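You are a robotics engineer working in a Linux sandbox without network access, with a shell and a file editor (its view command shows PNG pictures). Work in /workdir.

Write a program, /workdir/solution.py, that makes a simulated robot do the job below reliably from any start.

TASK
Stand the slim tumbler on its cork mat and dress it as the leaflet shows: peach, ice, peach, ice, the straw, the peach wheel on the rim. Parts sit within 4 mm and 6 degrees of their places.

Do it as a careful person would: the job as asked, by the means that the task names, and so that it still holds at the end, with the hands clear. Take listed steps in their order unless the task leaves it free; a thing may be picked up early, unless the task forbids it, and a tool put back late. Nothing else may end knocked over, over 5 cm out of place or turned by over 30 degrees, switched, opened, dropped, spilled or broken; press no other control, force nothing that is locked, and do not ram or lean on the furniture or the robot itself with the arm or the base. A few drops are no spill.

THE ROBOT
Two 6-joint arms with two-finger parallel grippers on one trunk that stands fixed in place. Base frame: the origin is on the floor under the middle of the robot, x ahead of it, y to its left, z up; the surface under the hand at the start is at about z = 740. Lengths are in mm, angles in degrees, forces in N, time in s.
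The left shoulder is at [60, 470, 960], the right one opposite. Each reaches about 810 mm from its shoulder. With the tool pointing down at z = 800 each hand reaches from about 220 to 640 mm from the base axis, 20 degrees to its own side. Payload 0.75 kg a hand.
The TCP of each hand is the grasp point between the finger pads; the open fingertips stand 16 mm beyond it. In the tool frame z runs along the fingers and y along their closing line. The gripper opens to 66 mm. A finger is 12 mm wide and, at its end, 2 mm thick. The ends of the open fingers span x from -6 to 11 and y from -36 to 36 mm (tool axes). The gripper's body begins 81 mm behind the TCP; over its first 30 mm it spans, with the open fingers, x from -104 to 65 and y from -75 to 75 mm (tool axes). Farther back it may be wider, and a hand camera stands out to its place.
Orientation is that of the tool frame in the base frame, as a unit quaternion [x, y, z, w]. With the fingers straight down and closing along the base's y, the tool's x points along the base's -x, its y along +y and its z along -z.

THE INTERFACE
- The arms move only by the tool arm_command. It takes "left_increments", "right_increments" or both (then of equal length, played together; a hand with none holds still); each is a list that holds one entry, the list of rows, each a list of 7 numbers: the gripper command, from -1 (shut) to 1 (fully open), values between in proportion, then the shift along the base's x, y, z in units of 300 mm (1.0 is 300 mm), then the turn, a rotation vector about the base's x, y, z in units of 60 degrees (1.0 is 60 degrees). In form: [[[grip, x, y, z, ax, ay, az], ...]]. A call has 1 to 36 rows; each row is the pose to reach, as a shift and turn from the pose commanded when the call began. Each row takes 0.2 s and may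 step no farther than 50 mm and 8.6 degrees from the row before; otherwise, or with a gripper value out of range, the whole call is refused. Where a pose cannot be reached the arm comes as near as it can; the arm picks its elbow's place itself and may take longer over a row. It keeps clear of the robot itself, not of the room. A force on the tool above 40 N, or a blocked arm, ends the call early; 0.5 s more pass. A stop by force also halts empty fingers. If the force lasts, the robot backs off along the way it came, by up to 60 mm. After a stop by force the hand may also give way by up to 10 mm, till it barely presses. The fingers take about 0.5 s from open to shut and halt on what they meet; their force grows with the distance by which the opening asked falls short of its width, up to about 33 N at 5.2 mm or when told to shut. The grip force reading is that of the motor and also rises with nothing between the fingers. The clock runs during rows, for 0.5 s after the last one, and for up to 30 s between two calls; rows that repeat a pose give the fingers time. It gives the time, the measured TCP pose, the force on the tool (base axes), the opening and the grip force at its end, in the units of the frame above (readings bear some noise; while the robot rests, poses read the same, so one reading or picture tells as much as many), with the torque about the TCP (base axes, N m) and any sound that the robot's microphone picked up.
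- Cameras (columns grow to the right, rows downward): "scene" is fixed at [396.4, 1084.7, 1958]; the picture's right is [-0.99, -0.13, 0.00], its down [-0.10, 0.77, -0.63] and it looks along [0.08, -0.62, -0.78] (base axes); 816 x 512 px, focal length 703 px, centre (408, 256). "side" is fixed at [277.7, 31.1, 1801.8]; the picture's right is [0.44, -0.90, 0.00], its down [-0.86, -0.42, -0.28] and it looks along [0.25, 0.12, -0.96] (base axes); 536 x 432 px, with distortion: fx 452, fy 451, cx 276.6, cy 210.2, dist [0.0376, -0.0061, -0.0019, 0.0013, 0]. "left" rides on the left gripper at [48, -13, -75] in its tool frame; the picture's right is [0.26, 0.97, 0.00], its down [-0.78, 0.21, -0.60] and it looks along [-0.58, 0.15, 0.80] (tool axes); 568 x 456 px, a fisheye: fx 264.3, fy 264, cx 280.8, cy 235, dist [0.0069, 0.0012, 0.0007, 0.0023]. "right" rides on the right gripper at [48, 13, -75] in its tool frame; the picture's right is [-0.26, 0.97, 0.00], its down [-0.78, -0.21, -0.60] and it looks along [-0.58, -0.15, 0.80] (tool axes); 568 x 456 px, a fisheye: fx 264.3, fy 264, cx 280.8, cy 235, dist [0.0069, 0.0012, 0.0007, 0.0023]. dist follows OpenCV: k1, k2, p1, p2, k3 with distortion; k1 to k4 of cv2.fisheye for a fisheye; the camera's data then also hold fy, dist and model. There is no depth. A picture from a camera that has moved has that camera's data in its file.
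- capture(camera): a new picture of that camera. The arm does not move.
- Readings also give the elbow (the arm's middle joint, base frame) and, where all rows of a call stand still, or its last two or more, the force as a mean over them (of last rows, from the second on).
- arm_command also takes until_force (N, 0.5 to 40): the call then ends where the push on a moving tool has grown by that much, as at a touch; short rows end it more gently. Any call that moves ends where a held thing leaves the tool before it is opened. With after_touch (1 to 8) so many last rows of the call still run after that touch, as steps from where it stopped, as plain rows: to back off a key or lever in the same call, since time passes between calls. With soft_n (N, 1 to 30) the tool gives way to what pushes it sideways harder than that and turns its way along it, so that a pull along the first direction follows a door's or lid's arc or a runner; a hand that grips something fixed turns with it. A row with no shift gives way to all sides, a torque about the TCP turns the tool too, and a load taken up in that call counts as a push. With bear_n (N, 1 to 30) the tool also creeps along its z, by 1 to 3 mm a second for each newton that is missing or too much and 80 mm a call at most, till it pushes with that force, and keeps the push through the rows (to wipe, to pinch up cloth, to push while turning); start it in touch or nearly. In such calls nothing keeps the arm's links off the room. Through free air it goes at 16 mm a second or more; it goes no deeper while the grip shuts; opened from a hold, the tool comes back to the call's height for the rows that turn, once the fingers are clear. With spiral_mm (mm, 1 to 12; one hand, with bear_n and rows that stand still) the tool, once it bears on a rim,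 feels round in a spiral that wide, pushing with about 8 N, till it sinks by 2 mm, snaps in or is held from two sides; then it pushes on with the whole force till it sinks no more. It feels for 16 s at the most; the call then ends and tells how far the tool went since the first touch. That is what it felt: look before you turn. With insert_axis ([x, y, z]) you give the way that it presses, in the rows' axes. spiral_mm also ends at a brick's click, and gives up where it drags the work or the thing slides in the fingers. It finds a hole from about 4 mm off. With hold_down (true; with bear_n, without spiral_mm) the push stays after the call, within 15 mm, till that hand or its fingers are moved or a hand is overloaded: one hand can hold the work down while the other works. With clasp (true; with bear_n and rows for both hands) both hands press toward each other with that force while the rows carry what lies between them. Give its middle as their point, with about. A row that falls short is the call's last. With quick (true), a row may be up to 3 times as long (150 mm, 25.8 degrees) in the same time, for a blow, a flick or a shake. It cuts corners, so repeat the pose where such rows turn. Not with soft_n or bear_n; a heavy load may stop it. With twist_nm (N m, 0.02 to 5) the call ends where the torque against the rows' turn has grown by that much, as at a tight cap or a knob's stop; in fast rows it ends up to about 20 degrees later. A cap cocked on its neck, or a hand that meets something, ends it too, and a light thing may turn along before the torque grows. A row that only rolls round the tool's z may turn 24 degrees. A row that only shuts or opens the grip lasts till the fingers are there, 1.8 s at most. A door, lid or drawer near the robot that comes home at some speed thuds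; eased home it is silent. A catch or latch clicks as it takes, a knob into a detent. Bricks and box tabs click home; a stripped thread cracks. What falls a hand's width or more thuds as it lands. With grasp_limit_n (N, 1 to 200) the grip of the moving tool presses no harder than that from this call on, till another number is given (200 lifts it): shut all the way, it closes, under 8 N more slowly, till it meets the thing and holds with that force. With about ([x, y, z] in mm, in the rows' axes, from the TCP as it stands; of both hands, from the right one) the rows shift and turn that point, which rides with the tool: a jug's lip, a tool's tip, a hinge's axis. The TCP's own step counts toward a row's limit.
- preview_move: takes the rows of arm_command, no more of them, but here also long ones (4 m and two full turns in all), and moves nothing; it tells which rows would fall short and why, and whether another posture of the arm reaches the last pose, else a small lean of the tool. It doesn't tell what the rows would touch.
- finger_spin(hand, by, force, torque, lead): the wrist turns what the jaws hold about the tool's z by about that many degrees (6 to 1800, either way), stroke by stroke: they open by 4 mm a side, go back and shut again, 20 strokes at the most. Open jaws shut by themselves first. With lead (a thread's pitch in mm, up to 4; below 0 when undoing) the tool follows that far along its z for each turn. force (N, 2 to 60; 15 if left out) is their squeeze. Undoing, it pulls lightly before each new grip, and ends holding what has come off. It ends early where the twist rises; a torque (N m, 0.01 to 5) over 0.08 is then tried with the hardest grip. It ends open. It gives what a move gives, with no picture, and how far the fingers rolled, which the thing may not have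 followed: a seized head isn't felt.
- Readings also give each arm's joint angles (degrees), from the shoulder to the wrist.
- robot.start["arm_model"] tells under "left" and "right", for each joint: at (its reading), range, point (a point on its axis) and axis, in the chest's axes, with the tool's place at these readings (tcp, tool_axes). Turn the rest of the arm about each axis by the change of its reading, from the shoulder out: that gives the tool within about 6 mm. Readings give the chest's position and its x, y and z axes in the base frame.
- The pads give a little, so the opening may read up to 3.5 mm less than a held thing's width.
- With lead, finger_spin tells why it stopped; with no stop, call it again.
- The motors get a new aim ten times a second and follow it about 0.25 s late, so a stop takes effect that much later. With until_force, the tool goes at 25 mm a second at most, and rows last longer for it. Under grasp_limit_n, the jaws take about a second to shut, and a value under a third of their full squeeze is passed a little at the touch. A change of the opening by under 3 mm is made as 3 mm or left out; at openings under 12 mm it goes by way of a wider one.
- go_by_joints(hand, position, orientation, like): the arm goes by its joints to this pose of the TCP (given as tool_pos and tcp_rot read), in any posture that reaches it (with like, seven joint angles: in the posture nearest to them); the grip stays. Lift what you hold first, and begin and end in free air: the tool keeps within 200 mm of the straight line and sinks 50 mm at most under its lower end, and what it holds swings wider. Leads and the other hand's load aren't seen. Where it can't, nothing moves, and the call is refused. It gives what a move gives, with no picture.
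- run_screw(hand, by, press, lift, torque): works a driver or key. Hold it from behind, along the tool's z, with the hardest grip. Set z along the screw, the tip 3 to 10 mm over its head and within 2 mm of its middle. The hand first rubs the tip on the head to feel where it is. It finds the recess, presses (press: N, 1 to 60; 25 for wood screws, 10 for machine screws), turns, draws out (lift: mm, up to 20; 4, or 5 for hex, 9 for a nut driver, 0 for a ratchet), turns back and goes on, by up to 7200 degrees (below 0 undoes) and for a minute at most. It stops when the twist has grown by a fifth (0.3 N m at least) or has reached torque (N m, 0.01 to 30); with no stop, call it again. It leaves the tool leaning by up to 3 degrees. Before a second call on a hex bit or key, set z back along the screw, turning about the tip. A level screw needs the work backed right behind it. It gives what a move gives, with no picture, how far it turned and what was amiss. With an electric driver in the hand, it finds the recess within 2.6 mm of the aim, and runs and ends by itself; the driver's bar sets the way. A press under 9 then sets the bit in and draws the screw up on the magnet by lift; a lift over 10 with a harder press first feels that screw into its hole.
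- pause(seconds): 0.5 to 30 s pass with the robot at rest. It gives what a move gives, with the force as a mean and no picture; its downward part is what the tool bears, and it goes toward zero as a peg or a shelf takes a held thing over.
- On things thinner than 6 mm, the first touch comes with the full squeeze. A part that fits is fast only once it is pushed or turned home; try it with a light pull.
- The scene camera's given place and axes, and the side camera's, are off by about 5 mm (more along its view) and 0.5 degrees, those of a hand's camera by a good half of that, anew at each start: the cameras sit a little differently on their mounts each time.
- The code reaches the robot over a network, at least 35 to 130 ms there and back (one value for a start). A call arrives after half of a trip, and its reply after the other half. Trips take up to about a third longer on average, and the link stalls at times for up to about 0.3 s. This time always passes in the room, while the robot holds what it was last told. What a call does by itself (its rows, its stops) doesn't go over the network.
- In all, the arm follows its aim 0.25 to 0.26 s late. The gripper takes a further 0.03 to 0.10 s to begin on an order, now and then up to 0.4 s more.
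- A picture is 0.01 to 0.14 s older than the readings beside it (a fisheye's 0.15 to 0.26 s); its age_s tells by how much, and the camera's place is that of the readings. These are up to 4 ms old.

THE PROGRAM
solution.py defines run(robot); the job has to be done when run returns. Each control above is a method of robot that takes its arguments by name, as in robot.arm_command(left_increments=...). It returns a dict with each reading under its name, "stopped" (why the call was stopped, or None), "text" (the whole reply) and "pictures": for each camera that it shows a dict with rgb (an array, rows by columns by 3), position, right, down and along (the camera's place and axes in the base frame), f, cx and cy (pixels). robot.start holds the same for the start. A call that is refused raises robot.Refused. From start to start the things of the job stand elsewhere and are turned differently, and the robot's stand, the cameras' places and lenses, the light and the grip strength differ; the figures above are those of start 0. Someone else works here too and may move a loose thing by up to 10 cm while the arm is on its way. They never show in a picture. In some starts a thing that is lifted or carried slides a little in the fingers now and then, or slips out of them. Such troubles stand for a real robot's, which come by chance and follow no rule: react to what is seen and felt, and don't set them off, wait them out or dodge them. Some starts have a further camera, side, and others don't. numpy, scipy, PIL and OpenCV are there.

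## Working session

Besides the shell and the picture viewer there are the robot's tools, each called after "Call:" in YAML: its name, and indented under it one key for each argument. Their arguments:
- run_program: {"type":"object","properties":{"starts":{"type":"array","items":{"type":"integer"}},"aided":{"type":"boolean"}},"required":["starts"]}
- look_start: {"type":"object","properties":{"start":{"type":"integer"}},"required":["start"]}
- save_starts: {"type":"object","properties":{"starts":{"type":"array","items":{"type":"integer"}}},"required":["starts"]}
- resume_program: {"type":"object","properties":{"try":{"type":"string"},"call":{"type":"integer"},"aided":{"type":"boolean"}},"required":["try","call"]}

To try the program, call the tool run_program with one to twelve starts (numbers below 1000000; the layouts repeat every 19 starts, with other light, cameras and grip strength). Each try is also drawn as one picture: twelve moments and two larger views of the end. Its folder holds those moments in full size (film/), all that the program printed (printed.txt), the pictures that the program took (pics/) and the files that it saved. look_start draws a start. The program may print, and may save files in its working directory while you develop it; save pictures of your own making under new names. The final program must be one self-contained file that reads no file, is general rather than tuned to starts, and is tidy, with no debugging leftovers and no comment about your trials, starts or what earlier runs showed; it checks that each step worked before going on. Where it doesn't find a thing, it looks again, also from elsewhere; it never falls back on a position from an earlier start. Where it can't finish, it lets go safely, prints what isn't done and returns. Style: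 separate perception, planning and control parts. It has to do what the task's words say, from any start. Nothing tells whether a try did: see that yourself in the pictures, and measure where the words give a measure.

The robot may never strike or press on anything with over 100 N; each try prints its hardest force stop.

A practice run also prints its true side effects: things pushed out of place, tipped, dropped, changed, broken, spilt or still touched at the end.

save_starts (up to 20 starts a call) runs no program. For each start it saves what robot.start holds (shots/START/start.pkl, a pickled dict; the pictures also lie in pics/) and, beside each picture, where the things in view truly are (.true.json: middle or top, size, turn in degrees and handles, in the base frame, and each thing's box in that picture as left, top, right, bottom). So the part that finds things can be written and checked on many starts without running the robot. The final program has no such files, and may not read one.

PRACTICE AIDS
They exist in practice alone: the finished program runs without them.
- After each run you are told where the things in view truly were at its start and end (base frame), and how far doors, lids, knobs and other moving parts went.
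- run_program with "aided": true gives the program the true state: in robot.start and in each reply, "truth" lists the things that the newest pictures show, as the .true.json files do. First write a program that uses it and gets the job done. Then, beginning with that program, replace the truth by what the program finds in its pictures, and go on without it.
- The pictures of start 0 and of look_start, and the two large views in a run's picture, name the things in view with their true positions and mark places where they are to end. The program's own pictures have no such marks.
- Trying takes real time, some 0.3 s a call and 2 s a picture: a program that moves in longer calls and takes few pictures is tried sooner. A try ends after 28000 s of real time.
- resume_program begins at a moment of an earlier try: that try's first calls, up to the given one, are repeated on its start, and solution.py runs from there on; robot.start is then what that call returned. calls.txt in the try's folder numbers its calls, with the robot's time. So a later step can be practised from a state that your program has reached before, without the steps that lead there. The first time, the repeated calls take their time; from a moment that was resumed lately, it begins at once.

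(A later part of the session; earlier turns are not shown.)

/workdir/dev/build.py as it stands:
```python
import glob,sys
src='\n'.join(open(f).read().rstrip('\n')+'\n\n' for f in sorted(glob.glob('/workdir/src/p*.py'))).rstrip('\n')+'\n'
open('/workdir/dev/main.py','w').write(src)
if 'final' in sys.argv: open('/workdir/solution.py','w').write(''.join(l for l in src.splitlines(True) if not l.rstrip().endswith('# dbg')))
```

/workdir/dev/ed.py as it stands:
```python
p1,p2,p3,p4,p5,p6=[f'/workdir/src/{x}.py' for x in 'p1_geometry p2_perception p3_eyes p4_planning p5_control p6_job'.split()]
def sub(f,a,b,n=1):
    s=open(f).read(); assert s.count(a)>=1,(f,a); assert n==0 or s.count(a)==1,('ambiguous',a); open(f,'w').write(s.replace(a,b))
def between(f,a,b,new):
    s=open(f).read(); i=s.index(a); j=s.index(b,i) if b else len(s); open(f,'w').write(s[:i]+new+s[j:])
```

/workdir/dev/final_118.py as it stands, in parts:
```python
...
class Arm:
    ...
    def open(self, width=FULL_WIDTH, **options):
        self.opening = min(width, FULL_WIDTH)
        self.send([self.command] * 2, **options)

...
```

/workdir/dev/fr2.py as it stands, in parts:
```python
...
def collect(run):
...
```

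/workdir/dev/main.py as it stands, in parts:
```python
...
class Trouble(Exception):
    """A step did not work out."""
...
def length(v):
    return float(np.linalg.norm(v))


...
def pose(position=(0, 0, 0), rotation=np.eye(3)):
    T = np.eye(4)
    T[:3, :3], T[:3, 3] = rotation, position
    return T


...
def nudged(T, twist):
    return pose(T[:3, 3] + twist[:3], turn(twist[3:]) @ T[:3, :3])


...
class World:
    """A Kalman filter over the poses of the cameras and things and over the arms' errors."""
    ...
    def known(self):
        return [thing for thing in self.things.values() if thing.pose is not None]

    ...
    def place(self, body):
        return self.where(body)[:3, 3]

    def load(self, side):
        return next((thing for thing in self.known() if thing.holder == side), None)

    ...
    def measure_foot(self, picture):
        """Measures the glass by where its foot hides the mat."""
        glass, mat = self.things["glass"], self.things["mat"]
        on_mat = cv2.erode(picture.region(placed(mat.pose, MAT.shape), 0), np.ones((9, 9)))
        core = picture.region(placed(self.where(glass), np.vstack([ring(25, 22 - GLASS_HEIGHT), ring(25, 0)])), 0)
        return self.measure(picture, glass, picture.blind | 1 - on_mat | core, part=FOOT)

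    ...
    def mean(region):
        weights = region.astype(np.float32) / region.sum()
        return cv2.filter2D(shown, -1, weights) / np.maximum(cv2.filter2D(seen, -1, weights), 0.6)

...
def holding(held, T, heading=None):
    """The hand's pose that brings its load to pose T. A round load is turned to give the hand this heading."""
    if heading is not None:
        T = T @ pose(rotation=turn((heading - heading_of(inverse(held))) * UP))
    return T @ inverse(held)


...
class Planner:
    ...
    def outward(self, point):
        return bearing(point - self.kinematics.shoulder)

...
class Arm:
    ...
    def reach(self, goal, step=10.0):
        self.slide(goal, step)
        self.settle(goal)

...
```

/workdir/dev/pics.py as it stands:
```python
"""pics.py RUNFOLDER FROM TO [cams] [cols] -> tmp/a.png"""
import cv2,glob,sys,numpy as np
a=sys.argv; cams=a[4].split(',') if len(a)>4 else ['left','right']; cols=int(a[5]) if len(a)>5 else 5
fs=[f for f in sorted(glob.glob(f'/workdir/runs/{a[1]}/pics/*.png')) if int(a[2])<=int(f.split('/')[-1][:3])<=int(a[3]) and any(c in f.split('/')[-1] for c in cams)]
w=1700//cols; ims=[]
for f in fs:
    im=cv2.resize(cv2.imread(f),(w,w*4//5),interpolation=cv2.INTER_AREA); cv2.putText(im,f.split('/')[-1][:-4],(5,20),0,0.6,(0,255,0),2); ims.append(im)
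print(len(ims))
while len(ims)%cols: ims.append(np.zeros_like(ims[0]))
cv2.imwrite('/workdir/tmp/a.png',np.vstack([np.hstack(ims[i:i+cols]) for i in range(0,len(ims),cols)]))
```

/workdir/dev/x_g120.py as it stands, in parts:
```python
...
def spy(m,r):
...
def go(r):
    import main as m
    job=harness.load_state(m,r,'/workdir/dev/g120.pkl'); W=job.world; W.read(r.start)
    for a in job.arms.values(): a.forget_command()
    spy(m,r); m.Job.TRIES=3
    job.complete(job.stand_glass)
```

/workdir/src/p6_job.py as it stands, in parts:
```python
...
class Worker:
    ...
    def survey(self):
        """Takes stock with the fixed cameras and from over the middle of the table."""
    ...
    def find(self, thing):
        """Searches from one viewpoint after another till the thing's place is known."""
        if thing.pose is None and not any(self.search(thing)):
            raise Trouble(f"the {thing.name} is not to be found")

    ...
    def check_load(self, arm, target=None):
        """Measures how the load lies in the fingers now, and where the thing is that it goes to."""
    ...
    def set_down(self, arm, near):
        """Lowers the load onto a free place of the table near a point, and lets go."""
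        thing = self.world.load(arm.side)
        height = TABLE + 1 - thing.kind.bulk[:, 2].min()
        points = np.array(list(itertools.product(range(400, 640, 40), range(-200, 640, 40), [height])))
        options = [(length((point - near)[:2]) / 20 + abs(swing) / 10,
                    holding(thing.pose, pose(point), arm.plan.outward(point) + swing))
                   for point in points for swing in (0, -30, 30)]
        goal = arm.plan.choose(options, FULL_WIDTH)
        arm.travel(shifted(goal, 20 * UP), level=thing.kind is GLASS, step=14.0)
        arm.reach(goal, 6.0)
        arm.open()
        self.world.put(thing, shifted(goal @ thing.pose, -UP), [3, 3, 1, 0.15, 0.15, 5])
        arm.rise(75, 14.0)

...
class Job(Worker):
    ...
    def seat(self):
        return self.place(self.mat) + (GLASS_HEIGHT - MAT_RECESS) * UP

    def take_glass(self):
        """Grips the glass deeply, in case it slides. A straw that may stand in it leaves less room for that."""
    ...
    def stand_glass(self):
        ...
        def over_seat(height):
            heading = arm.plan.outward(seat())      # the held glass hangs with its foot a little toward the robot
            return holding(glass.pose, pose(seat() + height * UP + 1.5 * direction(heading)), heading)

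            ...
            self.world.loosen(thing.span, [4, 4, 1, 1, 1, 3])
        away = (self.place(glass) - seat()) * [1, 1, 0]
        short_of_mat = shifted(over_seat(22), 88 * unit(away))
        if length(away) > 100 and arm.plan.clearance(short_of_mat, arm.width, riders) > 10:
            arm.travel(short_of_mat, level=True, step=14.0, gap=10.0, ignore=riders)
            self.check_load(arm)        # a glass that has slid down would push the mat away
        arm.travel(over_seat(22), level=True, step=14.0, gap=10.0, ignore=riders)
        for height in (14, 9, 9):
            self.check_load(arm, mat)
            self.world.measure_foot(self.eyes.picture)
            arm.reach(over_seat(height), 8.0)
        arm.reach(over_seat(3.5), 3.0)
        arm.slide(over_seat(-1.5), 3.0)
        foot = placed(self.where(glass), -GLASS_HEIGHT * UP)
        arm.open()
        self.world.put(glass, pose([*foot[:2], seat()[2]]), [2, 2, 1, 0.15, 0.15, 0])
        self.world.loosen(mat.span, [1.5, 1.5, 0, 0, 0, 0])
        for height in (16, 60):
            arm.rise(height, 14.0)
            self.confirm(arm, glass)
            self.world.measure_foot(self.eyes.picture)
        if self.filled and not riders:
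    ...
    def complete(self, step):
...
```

```bash
cd /workdir && sed -n 133,204p src/p4_planning.py && sed -n 437,684p src/p6_job.py
```

```text
    def clearance(self, T, width, ignore=()):
        """The least gap that the hand and its load leave to the things and the table."""
        boxes, to_tool = hand_boxes(width), inverse(T)
        gaps = [placed(T, box_points(boxes, 1e3))[:, 2].min() - TABLE]
        loads = [placed(T @ thing.pose, thing.kind.bulk) for thing in self.world.known() if thing.holder == self.side]
        for thing in self.world.known():
            if thing not in ignore and thing.holder != self.side:
                at, bulk = self.world.where(thing), thing.kind.bulk
                gaps.append(distance_to_boxes(placed(to_tool @ at, bulk), boxes))
                bounds = np.array([[bulk.min(0), bulk.max(0)]])
                gaps += [distance_to_boxes(placed(inverse(at), load), bounds) for load in loads]
        for other in self.world.arms.values():
            at = self.world.tool(other.side)
            if other is not self.model and length(at[:3, 3] - T[:3, 3]) < 350:
                gaps.append(distance_to_boxes(placed(to_tool @ at, box_points(hand_boxes(other.width), 25)), boxes))
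        return min(gaps)

    def cheapest(self, options, width, ignore=(), rise=60.0, stretch=False):
        """The full cost and the best of (cost, pose, ...) options that the hand can come down to from above."""
        best, best_cost = None, np.inf
        for option in sorted(options, key=lambda option: option[0]):
            cost, T = option[:2]
            if cost >= best_cost:
                break
            cost += max(self.strain(T, stretch), self.strain(shifted(T, rise * UP), stretch))
            if cost < best_cost:
                gap = min(self.clearance(shifted(T, dz * UP), width, ignore) for dz in (0, rise / 2, rise))
                cost += np.inf if gap < 2 else 2 * max(12 - gap, 0)
                if cost < best_cost:
                    best, best_cost = option, cost
        return best_cost, best

    def choose(self, options, width, ignore=(), rise=60.0):
        """The best option, less its cost. The arm stretches only if it has to."""
        for stretch in (False, True):
            _, best = self.cheapest(options, width, ignore, rise, stretch)
            if best is not None:
                return best[1:] if len(best) > 2 else best[1]
        raise Trouble("no pose is in reach and clear")

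    def line(self, joints, goal, step=26.0):
        """Joint steps that take the tool straight to the goal."""
        start = self.kinematics.forward(joints)[0]
        way = twist_between(start, goal)
        count = int(np.ceil(max(length(way[:3]) / step, length(way[3:]) / min(5.5, step / 2), 1)))
        path = []
        for k in range(1, count + 1):
            joints = self.kinematics.solve(nudged(start, way * k / count), joints)
            path.append(joints)
        return path

    def sweep(self, joints, goal, step=26.0):
        """Even joint steps to the goal."""
        way = self.posture(goal) - joints
        speeds = np.array([self.kinematics.forward(joints + f * way)[1] @ way for f in np.linspace(0, 1, 7)])
        count = int(np.ceil(max(np.linalg.norm(speeds[:, :3], axis=1).max() / step,
                                np.linalg.norm(speeds[:, 3:], axis=1).max() / 5.5, abs(way).max() / 9, 1)))
        return [joints + way * k / count for k in range(1, count + 1)]

    def route(self, goal, width, level=False, step=26.0, gap=14.0, ignore=()):
        """Up, across and down to the goal, as low as is clear. With level, a load stays upright."""
        joints, here = self.present(), self.world.tool(self.side)
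        ends = min(self.clearance(here, width, ignore), self.clearance(goal, width, ignore))
        for height in max(here[2, 3], goal[2, 3]) + np.arange(0, 260, 15):
            first, second = (self.within_reach(shifted(T, (height - T[2, 3]) * UP)) for T in (here, goal))
            up = self.line(joints, first, step) if height > here[2, 3] + 1 else []
            across = (self.line if level else self.sweep)(up[-1] if up else joints, second, step)
            wanted = gap if height > max(here[2, 3], goal[2, 3]) else min(gap, max(ends - 1, 8))
            if all(self.clearance(self.kinematics.forward(q)[0], width, ignore) >= wanted for q in across):
                return up + across + (self.line(across[-1], goal, step) if height > goal[2, 3] + 1 else [])
        raise Trouble("no clear route")

    def find_straw(self):
        stand = self.things["stand"]
        self.park(self.left)
        self.find(stand)
        self.view(self.right, self.place(stand), 220, 30, 30)   # a single view tells too little of this arm's errors
        self.find(self.straw)

    def fetch_straw(self):
        arm, straw = self.right, self.straw

        def choose():
            T = self.where(straw)
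            heading = arm.plan.outward(T[:3, 3]) - bearing(T[:3, 0])
            options = [(abs(swing - 30) / 10 + abs(lean - 70) / 5, T @ hand_at(0 * UP, heading + swing, lean))
                       for swing in range(-45, 61, 15) for lean in (60, 70)]
            return arm.plan.choose(options, 40, [straw], rise=110)

        self.find_straw()
        self.take(arm, straw, choose, self.STRAW_GRIP)
        for _ in range(3):
            arm.slide(shifted(arm.tool, 24 * self.where(straw)[:3, 2]), 8.0)
            self.check_load(arm)

    def hand_over(self):
        giver, taker, straw = self.right, self.left, self.straw
        meeting = pose((420, 0, 930), turn(25 * direction(190)))
        giver.travel(holding(straw.pose, meeting, 90))
        self.check_load(giver)
        self.world.loosen(straw.span, [6, 6, 6, 1, 1, 1])      # the two arms may disagree

        def choose():
            T = self.where(straw)
            facing = heading_of(inverse(T) @ giver.tool) + 180
            return T @ hand_at((STRAW_LENGTH / 2 - self.STRAW_GRIP.depth) * UP, facing, 29)

        self.take(taker, straw, choose, self.STRAW_GRIP)
        giver.open(30)
        giver.slide(giver.tool @ pose((0, 0, -50)), 14.0)
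        giver.opening = FULL_WIDTH
        self.park(giver)

    def straw_depth(self):
        """How deep the straw's tip is in the glass; zero if it is outside."""
        tip = placed(self.where(self.straw), [STRAW_TIP])
        return (self.place(self.glass)[2] - tip[0, 2]) * self.world.inside("glass", tip)[0]

    def sink_straw(self, side):
        """Slides the straw down along the wall till it stops."""
        arm, straw, glass = self.left, self.straw, self.glass
        out = direction(side)

        def upright(depth):
            centre = self.place(glass) + 18 * out + (STRAW_LENGTH / 2 - depth) * UP
            return holding(straw.pose, pose(centre), arm.plan.outward(centre))

        self.check_load(arm)
        arm.travel(upright(-25))
        for depth in (-8, -8, 8):
            self.check_load(arm, glass)
            arm.reach(upright(depth), 7.0)
        entry = shifted(upright(0), 2.5 * out - self.place(glass))
        room = placed(entry, PAD)[2] - 14
        start, slid = straw.pose, 0.0
        for depth in [*np.arange(9, min(GLASS_DEPTH + 4, room), 11.5), min(GLASS_DEPTH + 4, room)]:
            goal = shifted(entry, self.place(glass) - depth * UP)
            goal = swung(goal, placed(goal, PAD), (1.8 + depth / 60) * np.cross(out, UP))
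            arm.slide(goal, 6.0, rest=1)
            arm.settle(goal, across=1.5, down=5.0, angle=1.0, tries=2)
            self.check_load(arm)
            before, slid = slid, placed(inverse(start), PAD)[2] - placed(inverse(straw.pose), PAD)[2]
            print("  straw", depth, round(self.straw_depth(), 1), "slid", round(slid, 1), round(straw.fit.support, 2))  # dbg
            if slid - before > 3 or slid > 7:
                break
        if self.straw_depth() < GLASS_DEPTH - 20:
            self.obstacles.append((ring(4, 0) + GLASS_BORE * out, 0.0))
            arm.rise(depth + 20, 10.0)
            raise Trouble("a piece is in the straw's way")

    def stand_straw(self, side):
        """Stands the held straw upright at the wall on this side, and lets go.

        It can swivel between the pads. So they close along the wall, and lean its tip against it
        to straighten it, before they take it in to its place.
        """
        arm, straw, glass = self.left, self.straw, self.glass
        out = direction(side)

        def upright(heading, play, height):
            tip = self.place(glass) + (GLASS_BORE - STRAW_RADIUS - play) * out + (height - GLASS_DEPTH) * UP
            goal = holding(centred(straw.pose, STRAW), pose(tip - STRAW_TIP), heading)
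            pads, swivel = placed(goal, PAD), goal[:3, 1]
            goal = swung(goal, pads, 1.5 * np.sign(np.cross(out, UP) @ swivel) * swivel)
            return shifted(goal, max(self.place(glass)[2] + 10 - pads[2], 0) * UP)

        options = [(max(abs(wrapped(heading - side, 180)) - 25, 0) / 5 + abs(swing) / 30,
                    upright(heading, 2, 3), heading)
                   for swing in range(-60, 61, 10) for heading in [heading_of(arm.tool) + swing]]
        lifted, heading = arm.plan.choose(options, 14, [glass], rise=35)
        print("stand", round(side), round(wrapped(heading - side, 180)), round(wrapped(heading - heading_of(arm.tool))))  # dbg
        arm.slide(lifted, 6.0)
        self.check_load(arm, glass)
        goal = upright(heading, 0.5, 4)
        for shift in (0, -2 * out, -2 * out - 6 * UP):
            arm.slide(shifted(goal, shift), 3.0)
            arm.settle(shifted(goal, shift), across=0.5, down=1.5, angle=0.5, tries=4)
        self.check_load(arm)
        self.release_straw()

    def release_straw(self):
        arm, straw = self.left, self.straw
        arm.open(14)
        self.world.lose(straw)
        arm.rise(35, 8.0)
        arm.open()

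    def straw_in_glass(self):
        """Looks for the straw in the glass from over the far side. A second look from aside shows all its lean."""
        straw = self.straw
        self.world.lose(straw)
        far = bearing(self.place(self.glass) - straw.last_pose[:3, 3])
        self.look_into_glass(20 * direction(far))
        if self.eyes.spot_straw_in_glass(straw):
            self.look_into_glass(20 * direction(far + 100))
            print("lean", round(angle_between(straw.pose[:3, 2], UP), 1), round(straw.fit.support, 2))  # dbg
        return straw.pose is not None

    def straw_lean(self):
        if not self.straw_in_glass():
            raise Trouble("the straw does not show in the glass")
        return angle_between(self.straw.pose[:3, 2], UP)

    def right_straw(self):
        """Stands the straw up again till it stays so. The tip is moved in turns toward where it fell."""
        arm, straw = self.left, self.straw

        def choose():
            T = self.where(straw)
            heading, top = arm.plan.outward(T[:3, 3]) - bearing(T[:3, 0]), STRAW_LENGTH / 2 - self.STRAW_GRIP.depth
            options = [(abs(swing) / 10, T @ hand_at(top * UP, heading + swing, 29)) for swing in (0, -20, 20)]
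            return arm.plan.choose(options, 40, [straw], rise=30)

        for allowed, height in zip((2.2, 2.2, 2.2, 2.5, 3.5, 4.5, 4.5, 4.5), itertools.cycle((30, 60, 0, 90))):
            if self.straw_lean() < allowed:
                arm.wait(20)
                if self.straw_lean() < allowed:
                    return
            side = bearing(placed(straw.pose, STRAW_TIP + height * UP) - self.place(self.glass))
            with suppress(Trouble):
                self.take(arm, straw, choose, self.STRAW_GRIP)
                self.stand_straw(side)
            if arm.opening < 15:
                self.release_straw()

    def add_straw(self):
        straw = self.straw
        self.find_glass()
        if not (self.left_at_glass(straw) and self.straw_in_glass()):
            if straw.holder is None:
                self.fetch_straw()
            if straw.holder == "right":
                self.hand_over()
            side = straw_gap(self.obstacles, self.left.plan.outward(self.place(self.glass)))
            if self.straw_depth() < GLASS_DEPTH - 20:
                self.sink_straw(side)
            self.stand_straw(side)
        self.right_straw()
        self.done.add(straw)

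    def wheel_is_seated(self):
        T = self.where(self.wheel)
        offset = T[:3, 3] - self.place(self.glass)
        error = length([length(offset[:2]) - RIM_RADIUS, offset[2] - WHEEL_RADIUS + WHEEL_SLIT])
        askew = angle_between(np.cross(offset, UP), T[:3, 1])
        if error < 20: print("wheel seat", round(length(offset[:2]), 1), round(offset[2], 1), round(wrapped(bearing(T[:3, 0]) - bearing(offset), 180), 1), round(min(askew, 180 - askew), 1))  # dbg
        return error < 3.5 and min(askew, 180 - askew) < 5.5

    def offside(self, point):
        """How far round the rim a point is from the side opposite the straw."""
        middle = self.place(self.glass)
        return abs(wrapped(bearing(point - middle) - bearing(middle - self.place(self.straw))))

    def wheel_is_placed(self):
        """Finds the wheel, and tells whether it sits on the rim as nearly opposite the straw as was in reach."""
        wheel = self.wheel
        if self.straw.pose is None:
            self.straw_lean()
        if wheel.pose is None and self.left_at_glass(wheel):
            self.look_into_glass()
            self.eyes.spot_at(wheel, wheel.last_pose, [4, 4, 4, 3, 3, 6])
        self.find(wheel)
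        print("offside", round(self.offside(self.place(wheel)), 1), self.leeway)  # dbg
        return wheel.holder is None and self.wheel_is_seated() and self.offside(self.place(wheel)) < self.leeway

    def add_wheel(self):
        arm, wheel, glass = self.left, self.wheel, self.glass

        def on_rim(side, height):
            return self.place(glass) + RIM_RADIUS * direction(side) + (WHEEL_RADIUS - WHEEL_SLIT + height) * UP

        def places(held):
            opposite = bearing(self.place(glass) - self.place(self.straw))
            return [(1.5 * abs(side - opposite), holding(held, pose(on_rim(side, 0)), side + flip), side, side + flip)
                    for side, flip in itertools.product(opposite + np.arange(-45, 46, 3), (0, 180))]

        def choose():
            T, options = self.where(wheel), []
            for lean in range(0, 50, 5):
                cost, _ = arm.plan.cheapest(places(inverse(hand_at(12 * UP, 0, lean))), 22, [glass, wheel], rise=45)
                options += [(abs(lean - 22) / 3 + min(cost, 99), T @ hand_at(12 * UP, flip, lean)) for flip in (0, 180)]
            return arm.plan.choose(options, 30, [wheel], rise=40)

        def over_rim(height):
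            return holding(wheel.pose, pose(on_rim(side, height)), heading)

        self.find_glass()
        if self.wheel_is_placed():
            return
        if wheel.holder is None:
            self.take(arm, wheel, choose, self.WHEEL_GRIP)
            arm.rise(40, 8.0)
        self.check_load(arm)
        _, side, heading = arm.plan.choose(places(wheel.pose), 22, [glass], rise=45)
        self.leeway = self.offside(on_rim(side, 0)) + 7
        print("wheel side", round(wrapped(side - arm.plan.outward(self.place(glass)))), round(self.leeway - 7), "lean", round(angle_between(-over_rim(0)[:3, 2], UP)))  # dbg
        arm.travel(over_rim(45))
        for height in (28, 25, 24):
            self.check_load(arm, glass)
            arm.reach(over_rim(height), 5.0)
        for height in (15, 8, 3):
            arm.reach(over_rim(height), 3.0)
            self.world.loosen_along(wheel, 3 * UP)
            self.check_load(arm)
            print("  wheel", height, round(self.place(wheel)[2] - on_rim(side, 0)[2], 1), wheel.pose[:3, 3], round(wheel.fit.visible, 2), round(wheel.fit.support, 2))  # dbg
            if self.place(wheel)[2] > on_rim(side, min(height + 6, WHEEL_SLIT - 2))[2]:
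                arm.rise(25, 8.0)
                raise Trouble("the wheel's slit has not taken the rim")
        arm.reach(over_rim(0), 3.0)
        seated = self.where(wheel)
        arm.open(arm.width + 10)
        self.world.put(wheel, seated, [1.5, 1.5, 1.5, 0.7, 0.7, 2])
        arm.rise(35, 8.0)
        arm.open()
        self.confirm(arm, wheel)
        self.look_into_glass()
        self.confirm(arm, wheel)
        if not self.wheel_is_seated():
            raise Trouble("the wheel does not sit right on the rim")
```

```bash
cd /workdir && python - <<'E'
import sys; sys.path.insert(0,'dev')
from ed import *
sub(p6,'''        """Lowers the load onto a free place of the table near a point, and lets go."""
        thing = self.world.load(arm.side)
''','''        """Lowers the load onto a free place of the table near a point, and lets go."""
        def cost(point):
            rooms = [length((point - self.place(other))[:2]) - other.kind.radius
                     for other in self.world.known() if other is not thing]
            return length((point - near)[:2]) / 20 + (80 - min([80, *rooms])) / 4

        thing = self.world.load(arm.side)
''')
sub(p6,'''        options = [(length((point - near)[:2]) / 20 + abs(swing) / 10,
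                    holding(thing.pose, pose(point), arm.plan.outward(point) + swing))
''','''        options = [(cost(point) + abs(swing) / 10, holding(thing.pose, pose(point), arm.plan.outward(point) + swing))
''')
sub(p6,'''            self.check_load(arm, mat)
            self.world.measure_foot(self.eyes.picture)
            arm.reach(over_seat(height), 8.0)
''','''            self.check_load(arm, mat)
            if not self.world.measure_foot(self.eyes.picture) and not riders and self.attempt < self.TRIES / 2:
                self.set_down(arm, seat())      # the flat table rights it, the mat's rim would not
                raise Trouble("the glass does not hang upright")
            arm.reach(over_seat(height), 8.0)
''')
E
grep -n "set_down" src/p6_job.py; python dev/build.py; cat >> dev/x_g120.py <<'E'
def stage(tw):
  def entry(r):
    import main as m
    job=m.Job(r); job.survey(); job.find(job.mat); job.take_glass(); job.check_load(job.left)
    spy(m,r); W=job.world; g=job.glass
    g.pose=m.nudged(g.pose,np.r_[0,0,0,tw]); meas=m.World.measure; first=[True]
    def measure(w,p,t,hidden=None,search=True,part=None):
        if t is g and part is None and first[0]:
            if g.holder: return True
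            first[0]=False
        return meas(w,p,t,hidden,search,part)
    m.World.measure=measure
    job.complete(job.stand_glass)
  return entry
E
cat > solution.py <<'E'
import sys; sys.path.insert(0,'/workdir/dev')
import harness, x_g120
def run(robot):
    k=round(robot.start['left_tool_pos'][0]*10)%2
    harness.run(robot,x_g120.stage([[0,10,0],[0,-10,0]][k]))
E
```

```text
194:    def set_down(self, arm, near):
227:                    self.set_down(arm, arm.tool[:3, 3])
292:                self.set_down(arm, seat())      # the flat table rights it, the mat's rim would not
376:        self.set_down(arm, self.left.plan.kinematics.shoulder + 150 * self.attempt * direction(0))
393:            self.set_down(arm, in_the_open(40))
396:        self.set_down(arm, in_the_open(18))
```

Call:
run_program:
  starts: [120,3,8]
  aided: true

```text
start 120: the program ran to its end; ended at 89 s after 74 calls; force stops 0; side effects: none; picture: runs/127_start120/film.png
truly, at the start (base frame, mm): rimmed cork mat middle [566.0, 216.0, 745.0], turned -112.0 degrees; slim sugared tumbler middle [550.0, 397.0, 820.0], turned -82.0 degrees; peach piece middle [458.0, 159.0, 764.0], turned -124.0 degrees; ice block middle [575.0, 610.0, 760.0], turned -63.0 degrees; peach piece middle [461.0, 92.0, 764.0], turned -144.0 degrees; ice block middle [594.0, 554.0, 760.0], turned -77.0 degrees; peach wheel middle [401.0, 68.0, 786.0], turned -136.0 degrees; striped straw middle [375.0, -69.0, 841.0], turned -136.0 degrees; wooden straw stand middle [375.0, -67.0, 765.0], turned -136.0 degrees; garnish board middle [437.0, 103.0, 761.0], turned -136.0 degrees; steel ice pan middle [586.0, 584.0, 746.0], turned -71.0 degrees
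truly, at the end (base frame, mm): rimmed cork mat middle [566.0, 216.0, 745.0], turned -112.0 degrees; slim sugared tumbler middle [566.0, 216.0, 825.0], turned -107.0 degrees; peach piece middle [458.0, 159.0, 764.0], turned -124.0 degrees; ice block middle [575.0, 610.0, 760.0], turned -63.0 degrees; peach piece middle [461.0, 92.0, 764.0], turned -144.0 degrees; ice block middle [594.0, 554.0, 760.0], turned -77.0 degrees; peach wheel middle [401.0, 68.0, 786.0], turned -136.0 degrees; striped straw middle [375.0, -69.0, 841.0], turned -136.0 degrees; garnish board middle [437.0, 103.0, 761.0], turned -136.0 degrees; leaflet middle [867.0, 157.0, 873.0], turned -105.0 degrees; peach cube middle [349.0, -548.0, 753.0], turned -105.0 degrees; cocktail cherry middle [396.0, -561.0, 753.0], turned -78.0 degrees; square fruit dish middle [366.0, -579.0, 746.0], turned -105.0 degrees; wooden straw stand middle [375.0, -67.0, 765.0], turned -136.0 degrees; peach cube middle [384.0, -609.0, 753.0], turned -87.0 degrees; steel ice pan middle [586.0, 584.0, 746.0], turned -71.0 degrees
[33] Trying again, as the glass does not hang upright.
[35] Trying again, as the glass is not where it was.
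calls 74 pics 21 cpu 6

start 3: the program ran to its end; ended at 88 s after 76 calls; force stops 0; side effects: none; picture: runs/127_start3/film.png
truly, at the start (base frame, mm): rimmed cork mat middle [563.0, 213.0, 745.0], turned -118.0 degrees; slim sugared tumbler middle [519.0, 400.0, 820.0], turned -82.0 degrees; peach piece middle [405.0, 117.0, 764.0], turned -127.0 degrees; ice block middle [598.0, 549.0, 760.0], turned -62.0 degrees; peach piece middle [403.0, 49.0, 764.0], turned -147.0 degrees; ice block middle [618.0, 493.0, 760.0], turned -76.0 degrees; peach wheel middle [342.0, 29.0, 786.0], turned -139.0 degrees; striped straw middle [495.0, -83.0, 841.0], turned -134.0 degrees; garnish board middle [380.0, 62.0, 761.0], turned -139.0 degrees; wooden straw stand middle [494.0, -80.0, 765.0], turned -134.0 degrees
truly, at the end (base frame, mm): rimmed cork mat middle [563.0, 213.0, 745.0], turned -118.0 degrees; slim sugared tumbler middle [563.0, 213.0, 825.0], turned -96.0 degrees; peach piece middle [405.0, 117.0, 764.0], turned -127.0 degrees; ice block middle [598.0, 549.0, 760.0], turned -62.0 degrees; peach piece middle [403.0, 49.0, 764.0], turned -147.0 degrees; ice block middle [618.0, 493.0, 760.0], turned -76.0 degrees; peach wheel middle [342.0, 29.0, 786.0], turned -139.0 degrees; striped straw middle [495.0, -83.0, 841.0], turned -134.0 degrees; garnish board middle [380.0, 62.0, 761.0], turned -139.0 degrees; leaflet middle [867.0, 157.0, 873.0], turned -105.0 degrees; peach cube middle [349.0, -549.0, 753.0], turned -105.0 degrees; cocktail cherry middle [396.0, -561.0, 753.0], turned -78.0 degrees; wooden straw stand middle [494.0, -80.0, 765.0], turned -134.0 degrees; square fruit dish middle [366.0, -579.0, 746.0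], turned -105.0 degrees; steel ice pan middle [610.0, 523.0, 746.0], turned -70.0 degrees; peach cube middle [383.0, -609.0, 753.0], turned -87.0 degrees
[34] Trying again, as the glass does not hang upright.
[36] Trying again, as the glass is not where it was.
calls 76 pics 21 cpu 7

start 8: the program ran to its end; ended at 87 s after 76 calls; force stops 0; side effects: none; picture: runs/127_start8/film.png
truly, at the start (base frame, mm): rimmed cork mat middle [598.0, 261.0, 745.0], turned -119.0 degrees; slim sugared tumbler middle [560.0, 421.0, 820.0], turned -118.0 degrees; peach piece middle [488.0, 102.0, 764.0], turned -122.0 degrees; ice block middle [691.0, 567.0, 760.0], turned -117.0 degrees; peach piece middle [492.0, 35.0, 764.0], turned -142.0 degrees; ice block middle [657.0, 519.0, 760.0], turned -131.0 degrees; peach wheel middle [432.0, 10.0, 786.0], turned -134.0 degrees; striped straw middle [484.0, -100.0, 841.0], turned -116.0 degrees; wooden straw stand middle [482.0, -97.0, 765.0], turned -116.0 degrees; garnish board middle [467.0, 46.0, 761.0], turned -134.0 degrees
truly, at the end (base frame, mm): rimmed cork mat middle [598.0, 261.0, 745.0], turned -119.0 degrees; slim sugared tumbler middle [597.0, 260.0, 825.0], turned -132.0 degrees; peach piece middle [488.0, 102.0, 764.0], turned -122.0 degrees; ice block middle [691.0, 567.0, 760.0], turned -117.0 degrees; peach piece middle [492.0, 35.0, 764.0], turned -142.0 degrees; ice block middle [657.0, 519.0, 760.0], turned -131.0 degrees; peach wheel middle [432.0, 10.0, 786.0], turned -134.0 degrees; striped straw middle [484.0, -100.0, 841.0], turned -116.0 degrees; leaflet middle [872.0, 162.0, 873.0], turned -107.0 degrees; garnish board middle [467.0, 46.0, 761.0], turned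 -134.0 degrees; peach cube middle [349.0, -549.0, 753.0], turned -105.0 degrees; cocktail cherry middle [396.0, -561.0, 753.0], turned -78.0 degrees; steel ice pan middle [677.0, 543.0, 746.0], turned -125.0 degrees; wooden straw stand middle [482.0, -97.0, 765.0], turned -116.0 degrees; square fruit dish middle [366.0, -579.0, 746.0], turned -105.0 degrees; peach cube middle [383.0, -609.0, 753.0], turned -87.0 degrees
[34] Trying again, as the glass does not hang upright.
[36] Trying again, as the glass is not where it was.
calls 76 pics 21 cpu 7
```

```bash
cd /workdir && python - <<'E'
import sys; sys.path.insert(0,'dev')
from ed import *
sub(p6,'''    def set_down(self, arm, near):
        """Lowers the load onto a free place of the table near a point, and lets go."""
        def cost(point):
            rooms = [length((point - self.place(other))[:2]) - other.kind.radius
                     for other in self.world.known() if other is not thing]
            return length((point - near)[:2]) / 20 + (80 - min([80, *rooms])) / 4
''','''    def set_down(self, arm, near, room=0.0):
        """Lowers the load onto a free place of the table near a point, and lets go."""
        def cost(point):
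            gaps = [length((point - self.place(other))[:2]) - other.kind.radius
                    for other in self.world.known() if other is not thing]
            return length((point - near)[:2]) / 20 + (room - min([room, *gaps])) / 4
''')
sub(p6,"self.set_down(arm, seat())      # the flat","self.set_down(arm, seat(), room=80)     # the flat")
E
python dev/build.py; cp dev/final_118.py solution.py; cat runs/118_start125/printed.txt; ls runs/118_start125/film; ls runs/118_start125/pics/*.png | xargs -n1 basename | sed 's/.png//' | tr '\n' ' ' | cut -c1-2600
```

```text
Trying again, as the straw has slipped out of the fingers.
Trying again, as the straw is not to be found.
Trying again, as the straw is not to be found.
Trying again, as the straw is not to be found.
Trying again, as the straw is not to be found.
Trying again, as the straw is not to be found.
Trying again, as the straw is not to be found.
Trying again, as the straw is not to be found.
Not done: the straw, the wheel, the last look
00_0s.png
01_25s.png
02_64s.png
03_88s.png
04_117s.png
05_148s.png
06_207s.png
07_261s.png
08_325s.png
09_404s.png
10_566s.png
11_660s.png
000_left 000_right 000_scene 000_side 004_left 007_left 009_left 018_left 023_left 028_left 030_left 033_left 037_left 039_left 050_left 052_left 055_left 058_left 060_left 062_left 068_left 073_left 076_left 079_left 083_left 088_left 097_left 099_left 102_left 104_left 107_left 112_left 119_left 125_left 128_left 132_left 135_left 140_left 153_left 155_left 157_left 162_left 166_left 171_left 173_left 179_left 182_left 188_left 197_left 199_left 202_left 206_left 210_left 217_left 219_left 224_left 229_left 231_left 236_left 240_right 242_right 244_right 247_right 256_right 260_right 270_right 277_right 279_right 282_right 284_right 286_right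 288_left 296_left 301_left 304_left 311_left 316_left 325_left 336_left 339_right 342_right 344_right 346_right 348_right 350_right 352_right 355_right 357_right 359_left 362_right 364_right 367_right 369_right 371_right 373_right 375_right 377_right 379_right 382_left 385_right 387_right 389_right 391_right 393_right 396_right 398_right 400_right 402_right 404_left 407_right 410_right 412_right 414_right 416_right 418_right 420_right 422_right 424_right 427_left 430_right 432_right 434_right 436_right 438_right 440_right 443_right 445_right 447_right 449_left 452_right 454_right 456_right 459_right 461_right 463_right 465_right 467_right 469_right 471_left 474_right 477_right 479_right 481_right 483_right 485_right 487_right 489_right 491_right 
```

View /workdir/runs/118_start125/film.png

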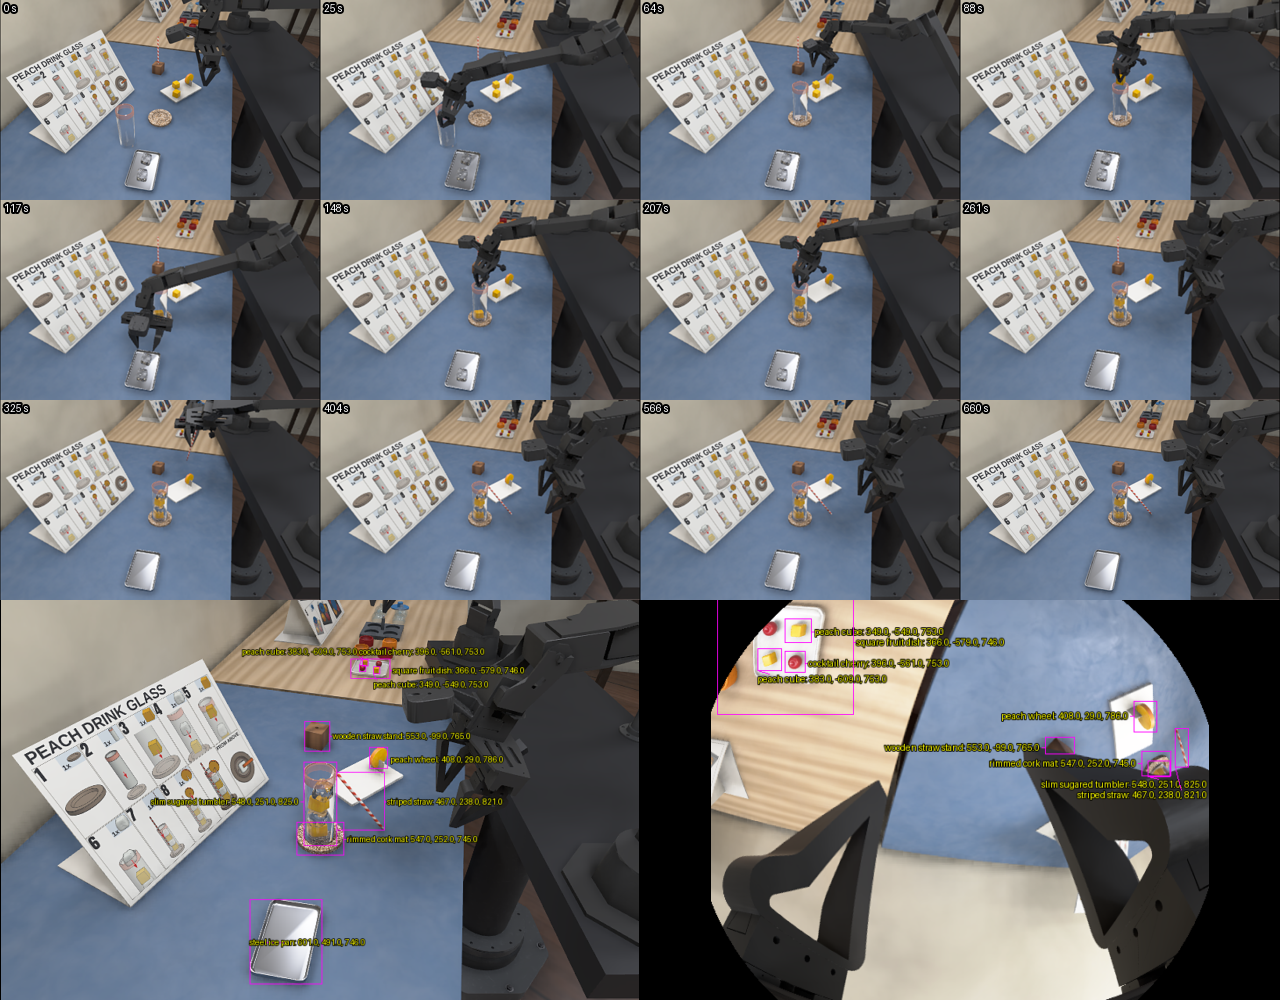

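```bash
cd /workdir && python dev/pics.py 118_start125 277 337 left,right 5; grep -n capture runs/118_start125/calls.txt | sed -n 62,82p | tr '\n' ';'
```

```text
13
236:236 298.0 s capture;243:243 304.3 s capture;245:245 306.3 s capture;247:247 308.3 s capture;249:249 310.3 s capture;251:251 313.5 s capture;253:253 319.5 s capture;260:260 327.1 s capture;265:265 331.6 s capture;268:268 334.2 s capture;275:275 340.8 s capture;279:279 348.9 s capture;288:288 359.4 s capture;298:298 372.0 s capture;301:301 381.1 s capture;303:303 384.1 s capture;305:305 387.0 s capture;307:307 391.2 s capture;309:309 395.0 s capture;311:311 398.8 s capture;313:313 401.5 s capture;
```

View /workdir/tmp/a.png

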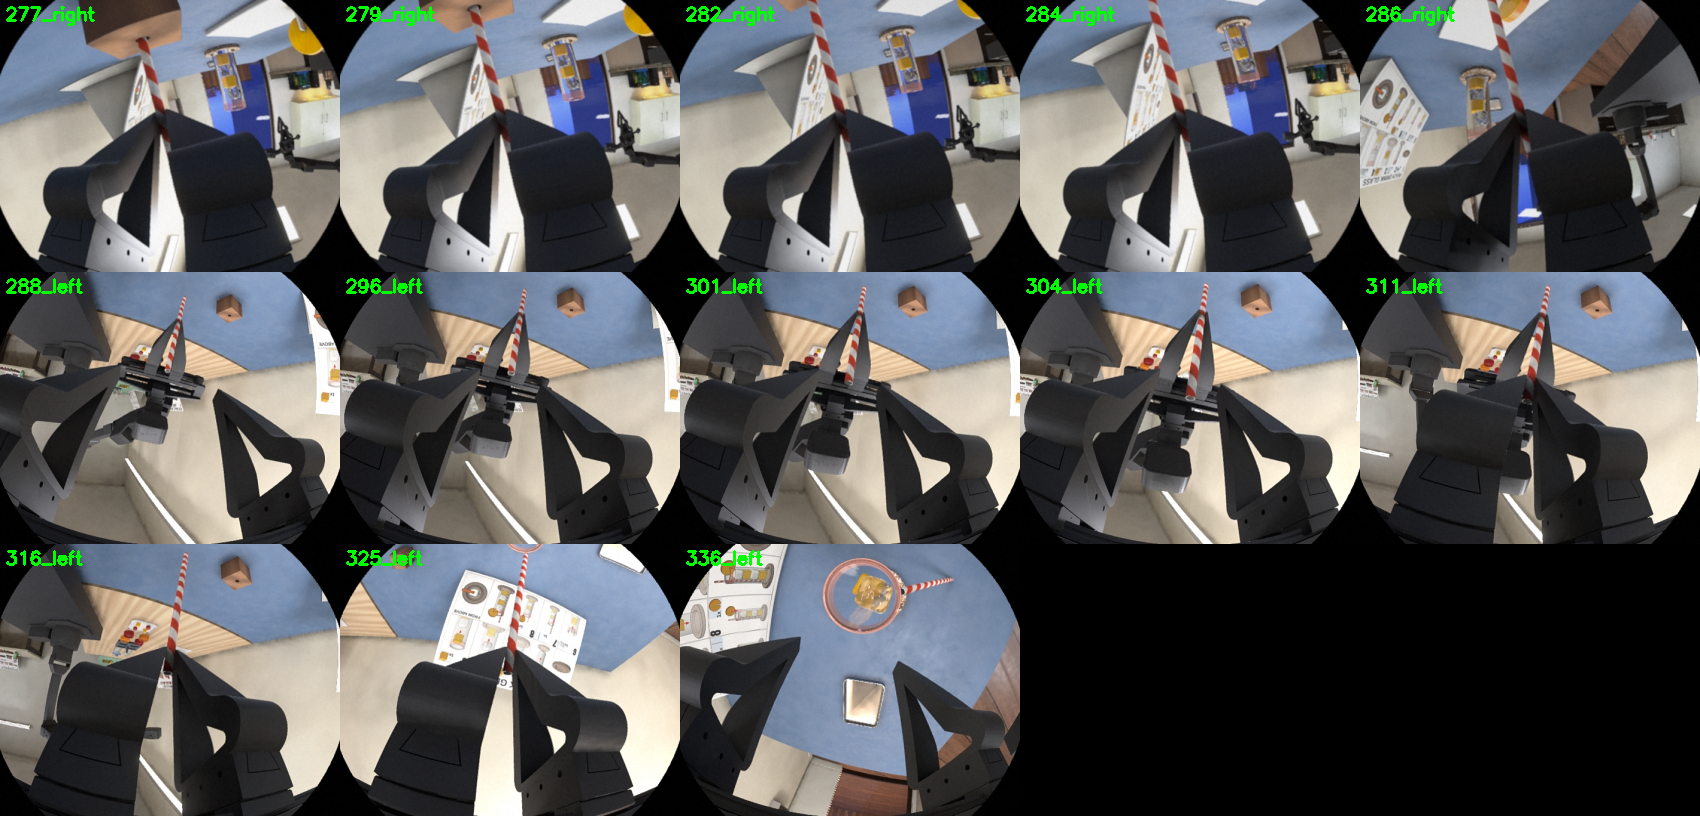

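```bash
cd /workdir && sed -n 268,299p runs/118_start125/calls.txt | awk '{printf "%s %s %s; ", $1,$2,substr($4,1,3)}'; echo; cat runs/118_start129/printed.txt; grep -l "slipped out" runs/*/printed.txt | xargs grep -H "straw has slipped\|wheel has slipped" | cut -c1-100; cat > solution.py <<'E'
import numpy as np
def run(robot):
    r=[robot.pause(seconds=0.5) for _ in range(25)]
    print([x['left_finger_force'] for x in r], np.mean([x['left_finger_force'] for x in r]), r[-1]['left_grip_width'])
E
```

```text
268 334.2 cap; 269 335.3 arm; 270 336.3 arm; 271 337.5 arm; 272 338.6 arm; 273 339.6 arm; 274 340.8 arm; 275 340.8 cap; 276 342.1 arm; 277 343.9 arm; 278 348.8 arm; 279 348.9 cap; 280 349.8 arm; 281 350.6 arm; 282 351.4 arm; 283 352.1 arm; 284 352.9 arm; 285 353.7 arm; 286 354.5 arm; 287 359.3 arm; 288 359.4 cap; 289 360.3 arm; 290 361.0 arm; 291 361.8 arm; 292 362.6 arm; 293 363.4 arm; 294 364.1 arm; 295 364.9 arm; 296 366.1 arm; 297 372.0 arm; 298 372.0 cap; 299 377.6 arm; 
Trying again, as the straw has slipped out of the fingers.
runs/028_start0/printed.txt:[258] Trying again, as the straw has slipped out of the fingers.
runs/028_start0/printed.txt:[301] Trying again, as the straw has slipped out of the fingers.
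runs/028_start4/printed.txt:[280] Trying again, as the straw has slipped out of the fingers.
runs/028_start4/printed.txt:[427] Trying again, as the wheel has slipped out of the fingers.
runs/028_start4/printed.txt:[448] Trying again, as the wheel has slipped out of the fingers.
runs/059_start20/printed.txt:[509] Trying again, as the straw has slipped out of the fingers.
runs/061_start20/printed.txt:[562] Trying again, as the wheel has slipped out of the fingers.
runs/065_start36/printed.txt:[440] Trying again, as the straw has slipped out of the fingers.
runs/118_start125/printed.txt:Trying again, as the straw has slipped out of the fingers.
runs/118_start129/printed.txt:Trying again, as the straw has slipped out of the fingers.
```

Call:
resume_program:
  try: "118_start125"
  call: 288
  aided: true

```text
start 125: the program ran to its end; ended at 386 s after 25 calls; force stops 0; side effects: pg straw is still touched; picture: runs/128_start125/film.png
truly, at the start (base frame, mm): rimmed cork mat middle [547.0, 252.0, 745.0], turned -104.0 degrees; slim sugared tumbler middle [663.0, 375.0, 820.0], turned -128.0 degrees; peach piece middle [472.0, 116.0, 764.0], turned -128.0 degrees; ice block middle [604.0, 519.0, 760.0], turned -92.0 degrees; peach piece middle [470.0, 49.0, 764.0], turned -148.0 degrees; ice block middle [593.0, 461.0, 760.0], turned -106.0 degrees; peach wheel middle [408.0, 29.0, 786.0], turned -140.0 degrees; striped straw middle [555.0, -102.0, 841.0], turned -113.0 degrees; garnish board middle [446.0, 62.0, 761.0], turned -140.0 degrees; wooden straw stand middle [553.0, -100.0, 765.0], turned -113.0 degrees; steel ice pan middle [601.0, 491.0, 746.0], turned -100.0 degrees
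truly, at the end (base frame, mm): rimmed cork mat middle [547.0, 252.0, 745.0], turned -104.0 degrees; slim sugared tumbler middle [548.0, 251.0, 825.0], turned -143.0 degrees; peach piece middle [550.0, 244.0, 833.0], turned -126.0 degrees; ice block middle [542.0, 251.0, 864.0], turned -117.0 degrees; peach piece middle [551.0, 248.0, 773.0], turned 103.0 degrees; ice block middle [553.0, 256.0, 803.0], turned 167.0 degrees; peach wheel middle [408.0, 29.0, 786.0], turned -140.0 degrees; striped straw middle [572.0, 253.0, 1023.0], turned -22.0 degrees; peach cube middle [349.0, -549.0, 753.0], turned -105.0 degrees; cocktail cherry middle [396.0, -561.0, 753.0], turned -78.0 degrees; square fruit dish middle [366.0, -579.0, 746.0], turned -105.0 degrees; peach cube middle [383.0, -609.0, 753.0], turned -87.0 degrees; wooden straw stand middle [553.0, -99.0, 765.0], turned -113.0 degrees; leaflet middle [852.0, 198.0, 873.0], turned -120.0 degrees; garnish board middle [446.0, 62.0, 761.0], turned -140.0 degrees; steel ice pan middle [601.0, 491.0, 746.0], turned -100.0 degrees
[0.4, 0.6, 0.3, 0.6, 0.4, 0.1, 0.5, 0.5, 0.1, 0.2, 0.8, 0.3, 0.1, 0.3, 0.2, 0.3, 0.5, 0.3, 0.2, 0.5, 0.1, 0.2, 0.4, 0.4, 0.3] 0.3440000000000001 5.6
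```

```bash
cd /workdir && cp dev/final_118.py solution.py && cat > dev/sqstat.py <<'E'
import glob,pickle,numpy as np,gc
runs=[d for d in sorted(glob.glob('/workdir/runs/*/log.pkl')) if int(d.split('/')[-2][:3]) in (78,79,80,83,92,94,95,98,104)]
empty=[];segs=[]
for d in runs:
    st,log=pickle.load(open(d,'rb'))
    for side in ('left','right'):
        cmd=1.0;cur=[]
        for n,kw,rep in log:
            if isinstance(rep,tuple) or side+'_finger_force' not in rep: continue
            new=kw[side+'_increments'][0][-1][0] if side+'_increments' in kw else cmd
            if new!=cmd:
                if len(cur)>=8 and 3<(cmd+1)*33<11: segs.append((d.split('/')[-2],side[0],round((cmd+1)*33,2),np.array(cur)))
                elif 13<(cmd+1)*33<17 or abs((cmd+1)*33-8)<.01: empty+= [c[0] for c in cur]
                cur=[];cmd=new
            cur.append((rep[side+'_finger_force'],rep[side+'_grip_width']))
    del log; gc.collect()
e=np.array(empty); print('empty',len(e),e.mean().round(3),e.std().round(3),np.percentile(e,[50,75,90,99,100]))
for lo,hi in ((3,7.5),(7.5,11)):
    S=[s for s in segs if lo<s[2]<hi]; late=np.array([s[3][len(s[3])//2:,0].mean() for s in S])
    print(lo,hi,len(S),np.percentile(late,[0,2,5,10,25,50,90,100]).round(2))
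    for k in np.argsort(late)[:8]: s=S[k]; print('  ',s[:3],len(s[3]),'first',s[3][:3,0],'late',late[k].round(2),'w',s[3][0,1],s[3][-1,1])
E
timeout 550 python dev/sqstat.py
```

```text
empty 281 0.06 0.061 [0.1 0.1 0.1 0.2 0.3]
3 7.5 30 [0.42 0.47 0.55 0.63 0.74 1.01 1.72 2.15]
   ('104_start99', 'l', 5.85) 8 first [0.4 0.6 0.9] late 0.42 w 5.7 5.7
   ('104_start99', 'l', 5.85) 8 first [0.5 1.1 0.9] late 0.5 w 5.8 5.8
   ('098_start92', 'r', 5.85) 8 first [0.7 1.3 1.1] late 0.6 w 5.8 5.8
   ('095_start8', 'r', 5.85) 31 first [0.8 1.2 1.1] late 0.63 w 5.8 5.8
   ('104_start99', 'l', 5.85) 76 first [0.9 0.3 0.4] late 0.66 w 5.6 5.6
   ('095_start11', 'r', 5.85) 44 first [0.8 1.  0.7] late 0.7 w 5.6 5.6
   ('095_start8', 'r', 5.85) 8 first [1.3 0.7 0.9] late 0.73 w 5.8 5.8
   ('098_start92', 'r', 5.85) 8 first [1.  0.9 0.7] late 0.73 w 5.8 5.8
7.5 11 10 [0.05 0.05 0.05 0.05 0.33 1.24 1.53 1.79]
   ('095_start7', 'l', 10.0) 11 first [0.1 0.2 0.1] late 0.05 w 10.1 10.1
   ('095_start8', 'l', 10.0) 11 first [0. 0. 0.] late 0.05 w 9.9 9.9
   ('094_start16', 'l', 10.0) 21 first [0. 0. 0.] late 0.05 w 10.1 10.1
   ('104_start99', 'l', 9.85) 23 first [1.1 1.6 1. ] late 1.14 w 9.6 9.6
   ('098_start82', 'l', 9.85) 25 first [1.2 1.9 1. ] late 1.2 w 9.7 9.7
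   ('098_start92', 'l', 9.85) 22 first [1.3 1.3 1.2] late 1.28 w 9.5 9.5
   ('083_start61', 'l', 9.85) 22 first [0.8 1.2 1.8] late 1.3 w 9.7 9.7
   ('104_start94', 'l', 9.85) 17 first [1.1 2.  1.6] late 1.38 w 9.6 9.6
```

```bash
cd /workdir && grep -h "load straw" runs/09[2458]_*/dbg.txt runs/104_*/dbg.txt runs/08[03]_*/dbg.txt | awk '{print $4}' | sort -n | awk '{a[NR]=$1} END {print NR, a[1],a[2],a[3],a[4],a[5],a[int(NR*0.01)],a[int(NR*0.1)],a[int(NR*0.5)]}'; python - <<'E'
import re
L=[l.split() for l in open('/workdir/runs/118_start129/calls.txt')]
run=0
for i,l in enumerate(L[1:],1):
    dt=float(l[1])-float(L[i-1][1])
    if l[3]=='arm_command' and dt<0.95: run+=1
    else:
        if run>=3: print(i-run,run,L[i-run-1][3],L[i][1],end=' | ')
        run=0
E
```

```text
274 0.23 0.24 0.24 0.24 0.25 0.24 0.28 0.31
241 7 arm_command 309.3 | 250 7 arm_command 317.1 | 259 7 arm_command 324.8 | 268 14 arm_command 336.8 | 286 6 arm_command 345.9 | 294 7 capture 353.3 | 304 6 arm_command 360.0 | 335 3 arm_command 393.0 | 460 4 arm_command 532.0 | 509 8 arm_command 616.8 | 
```

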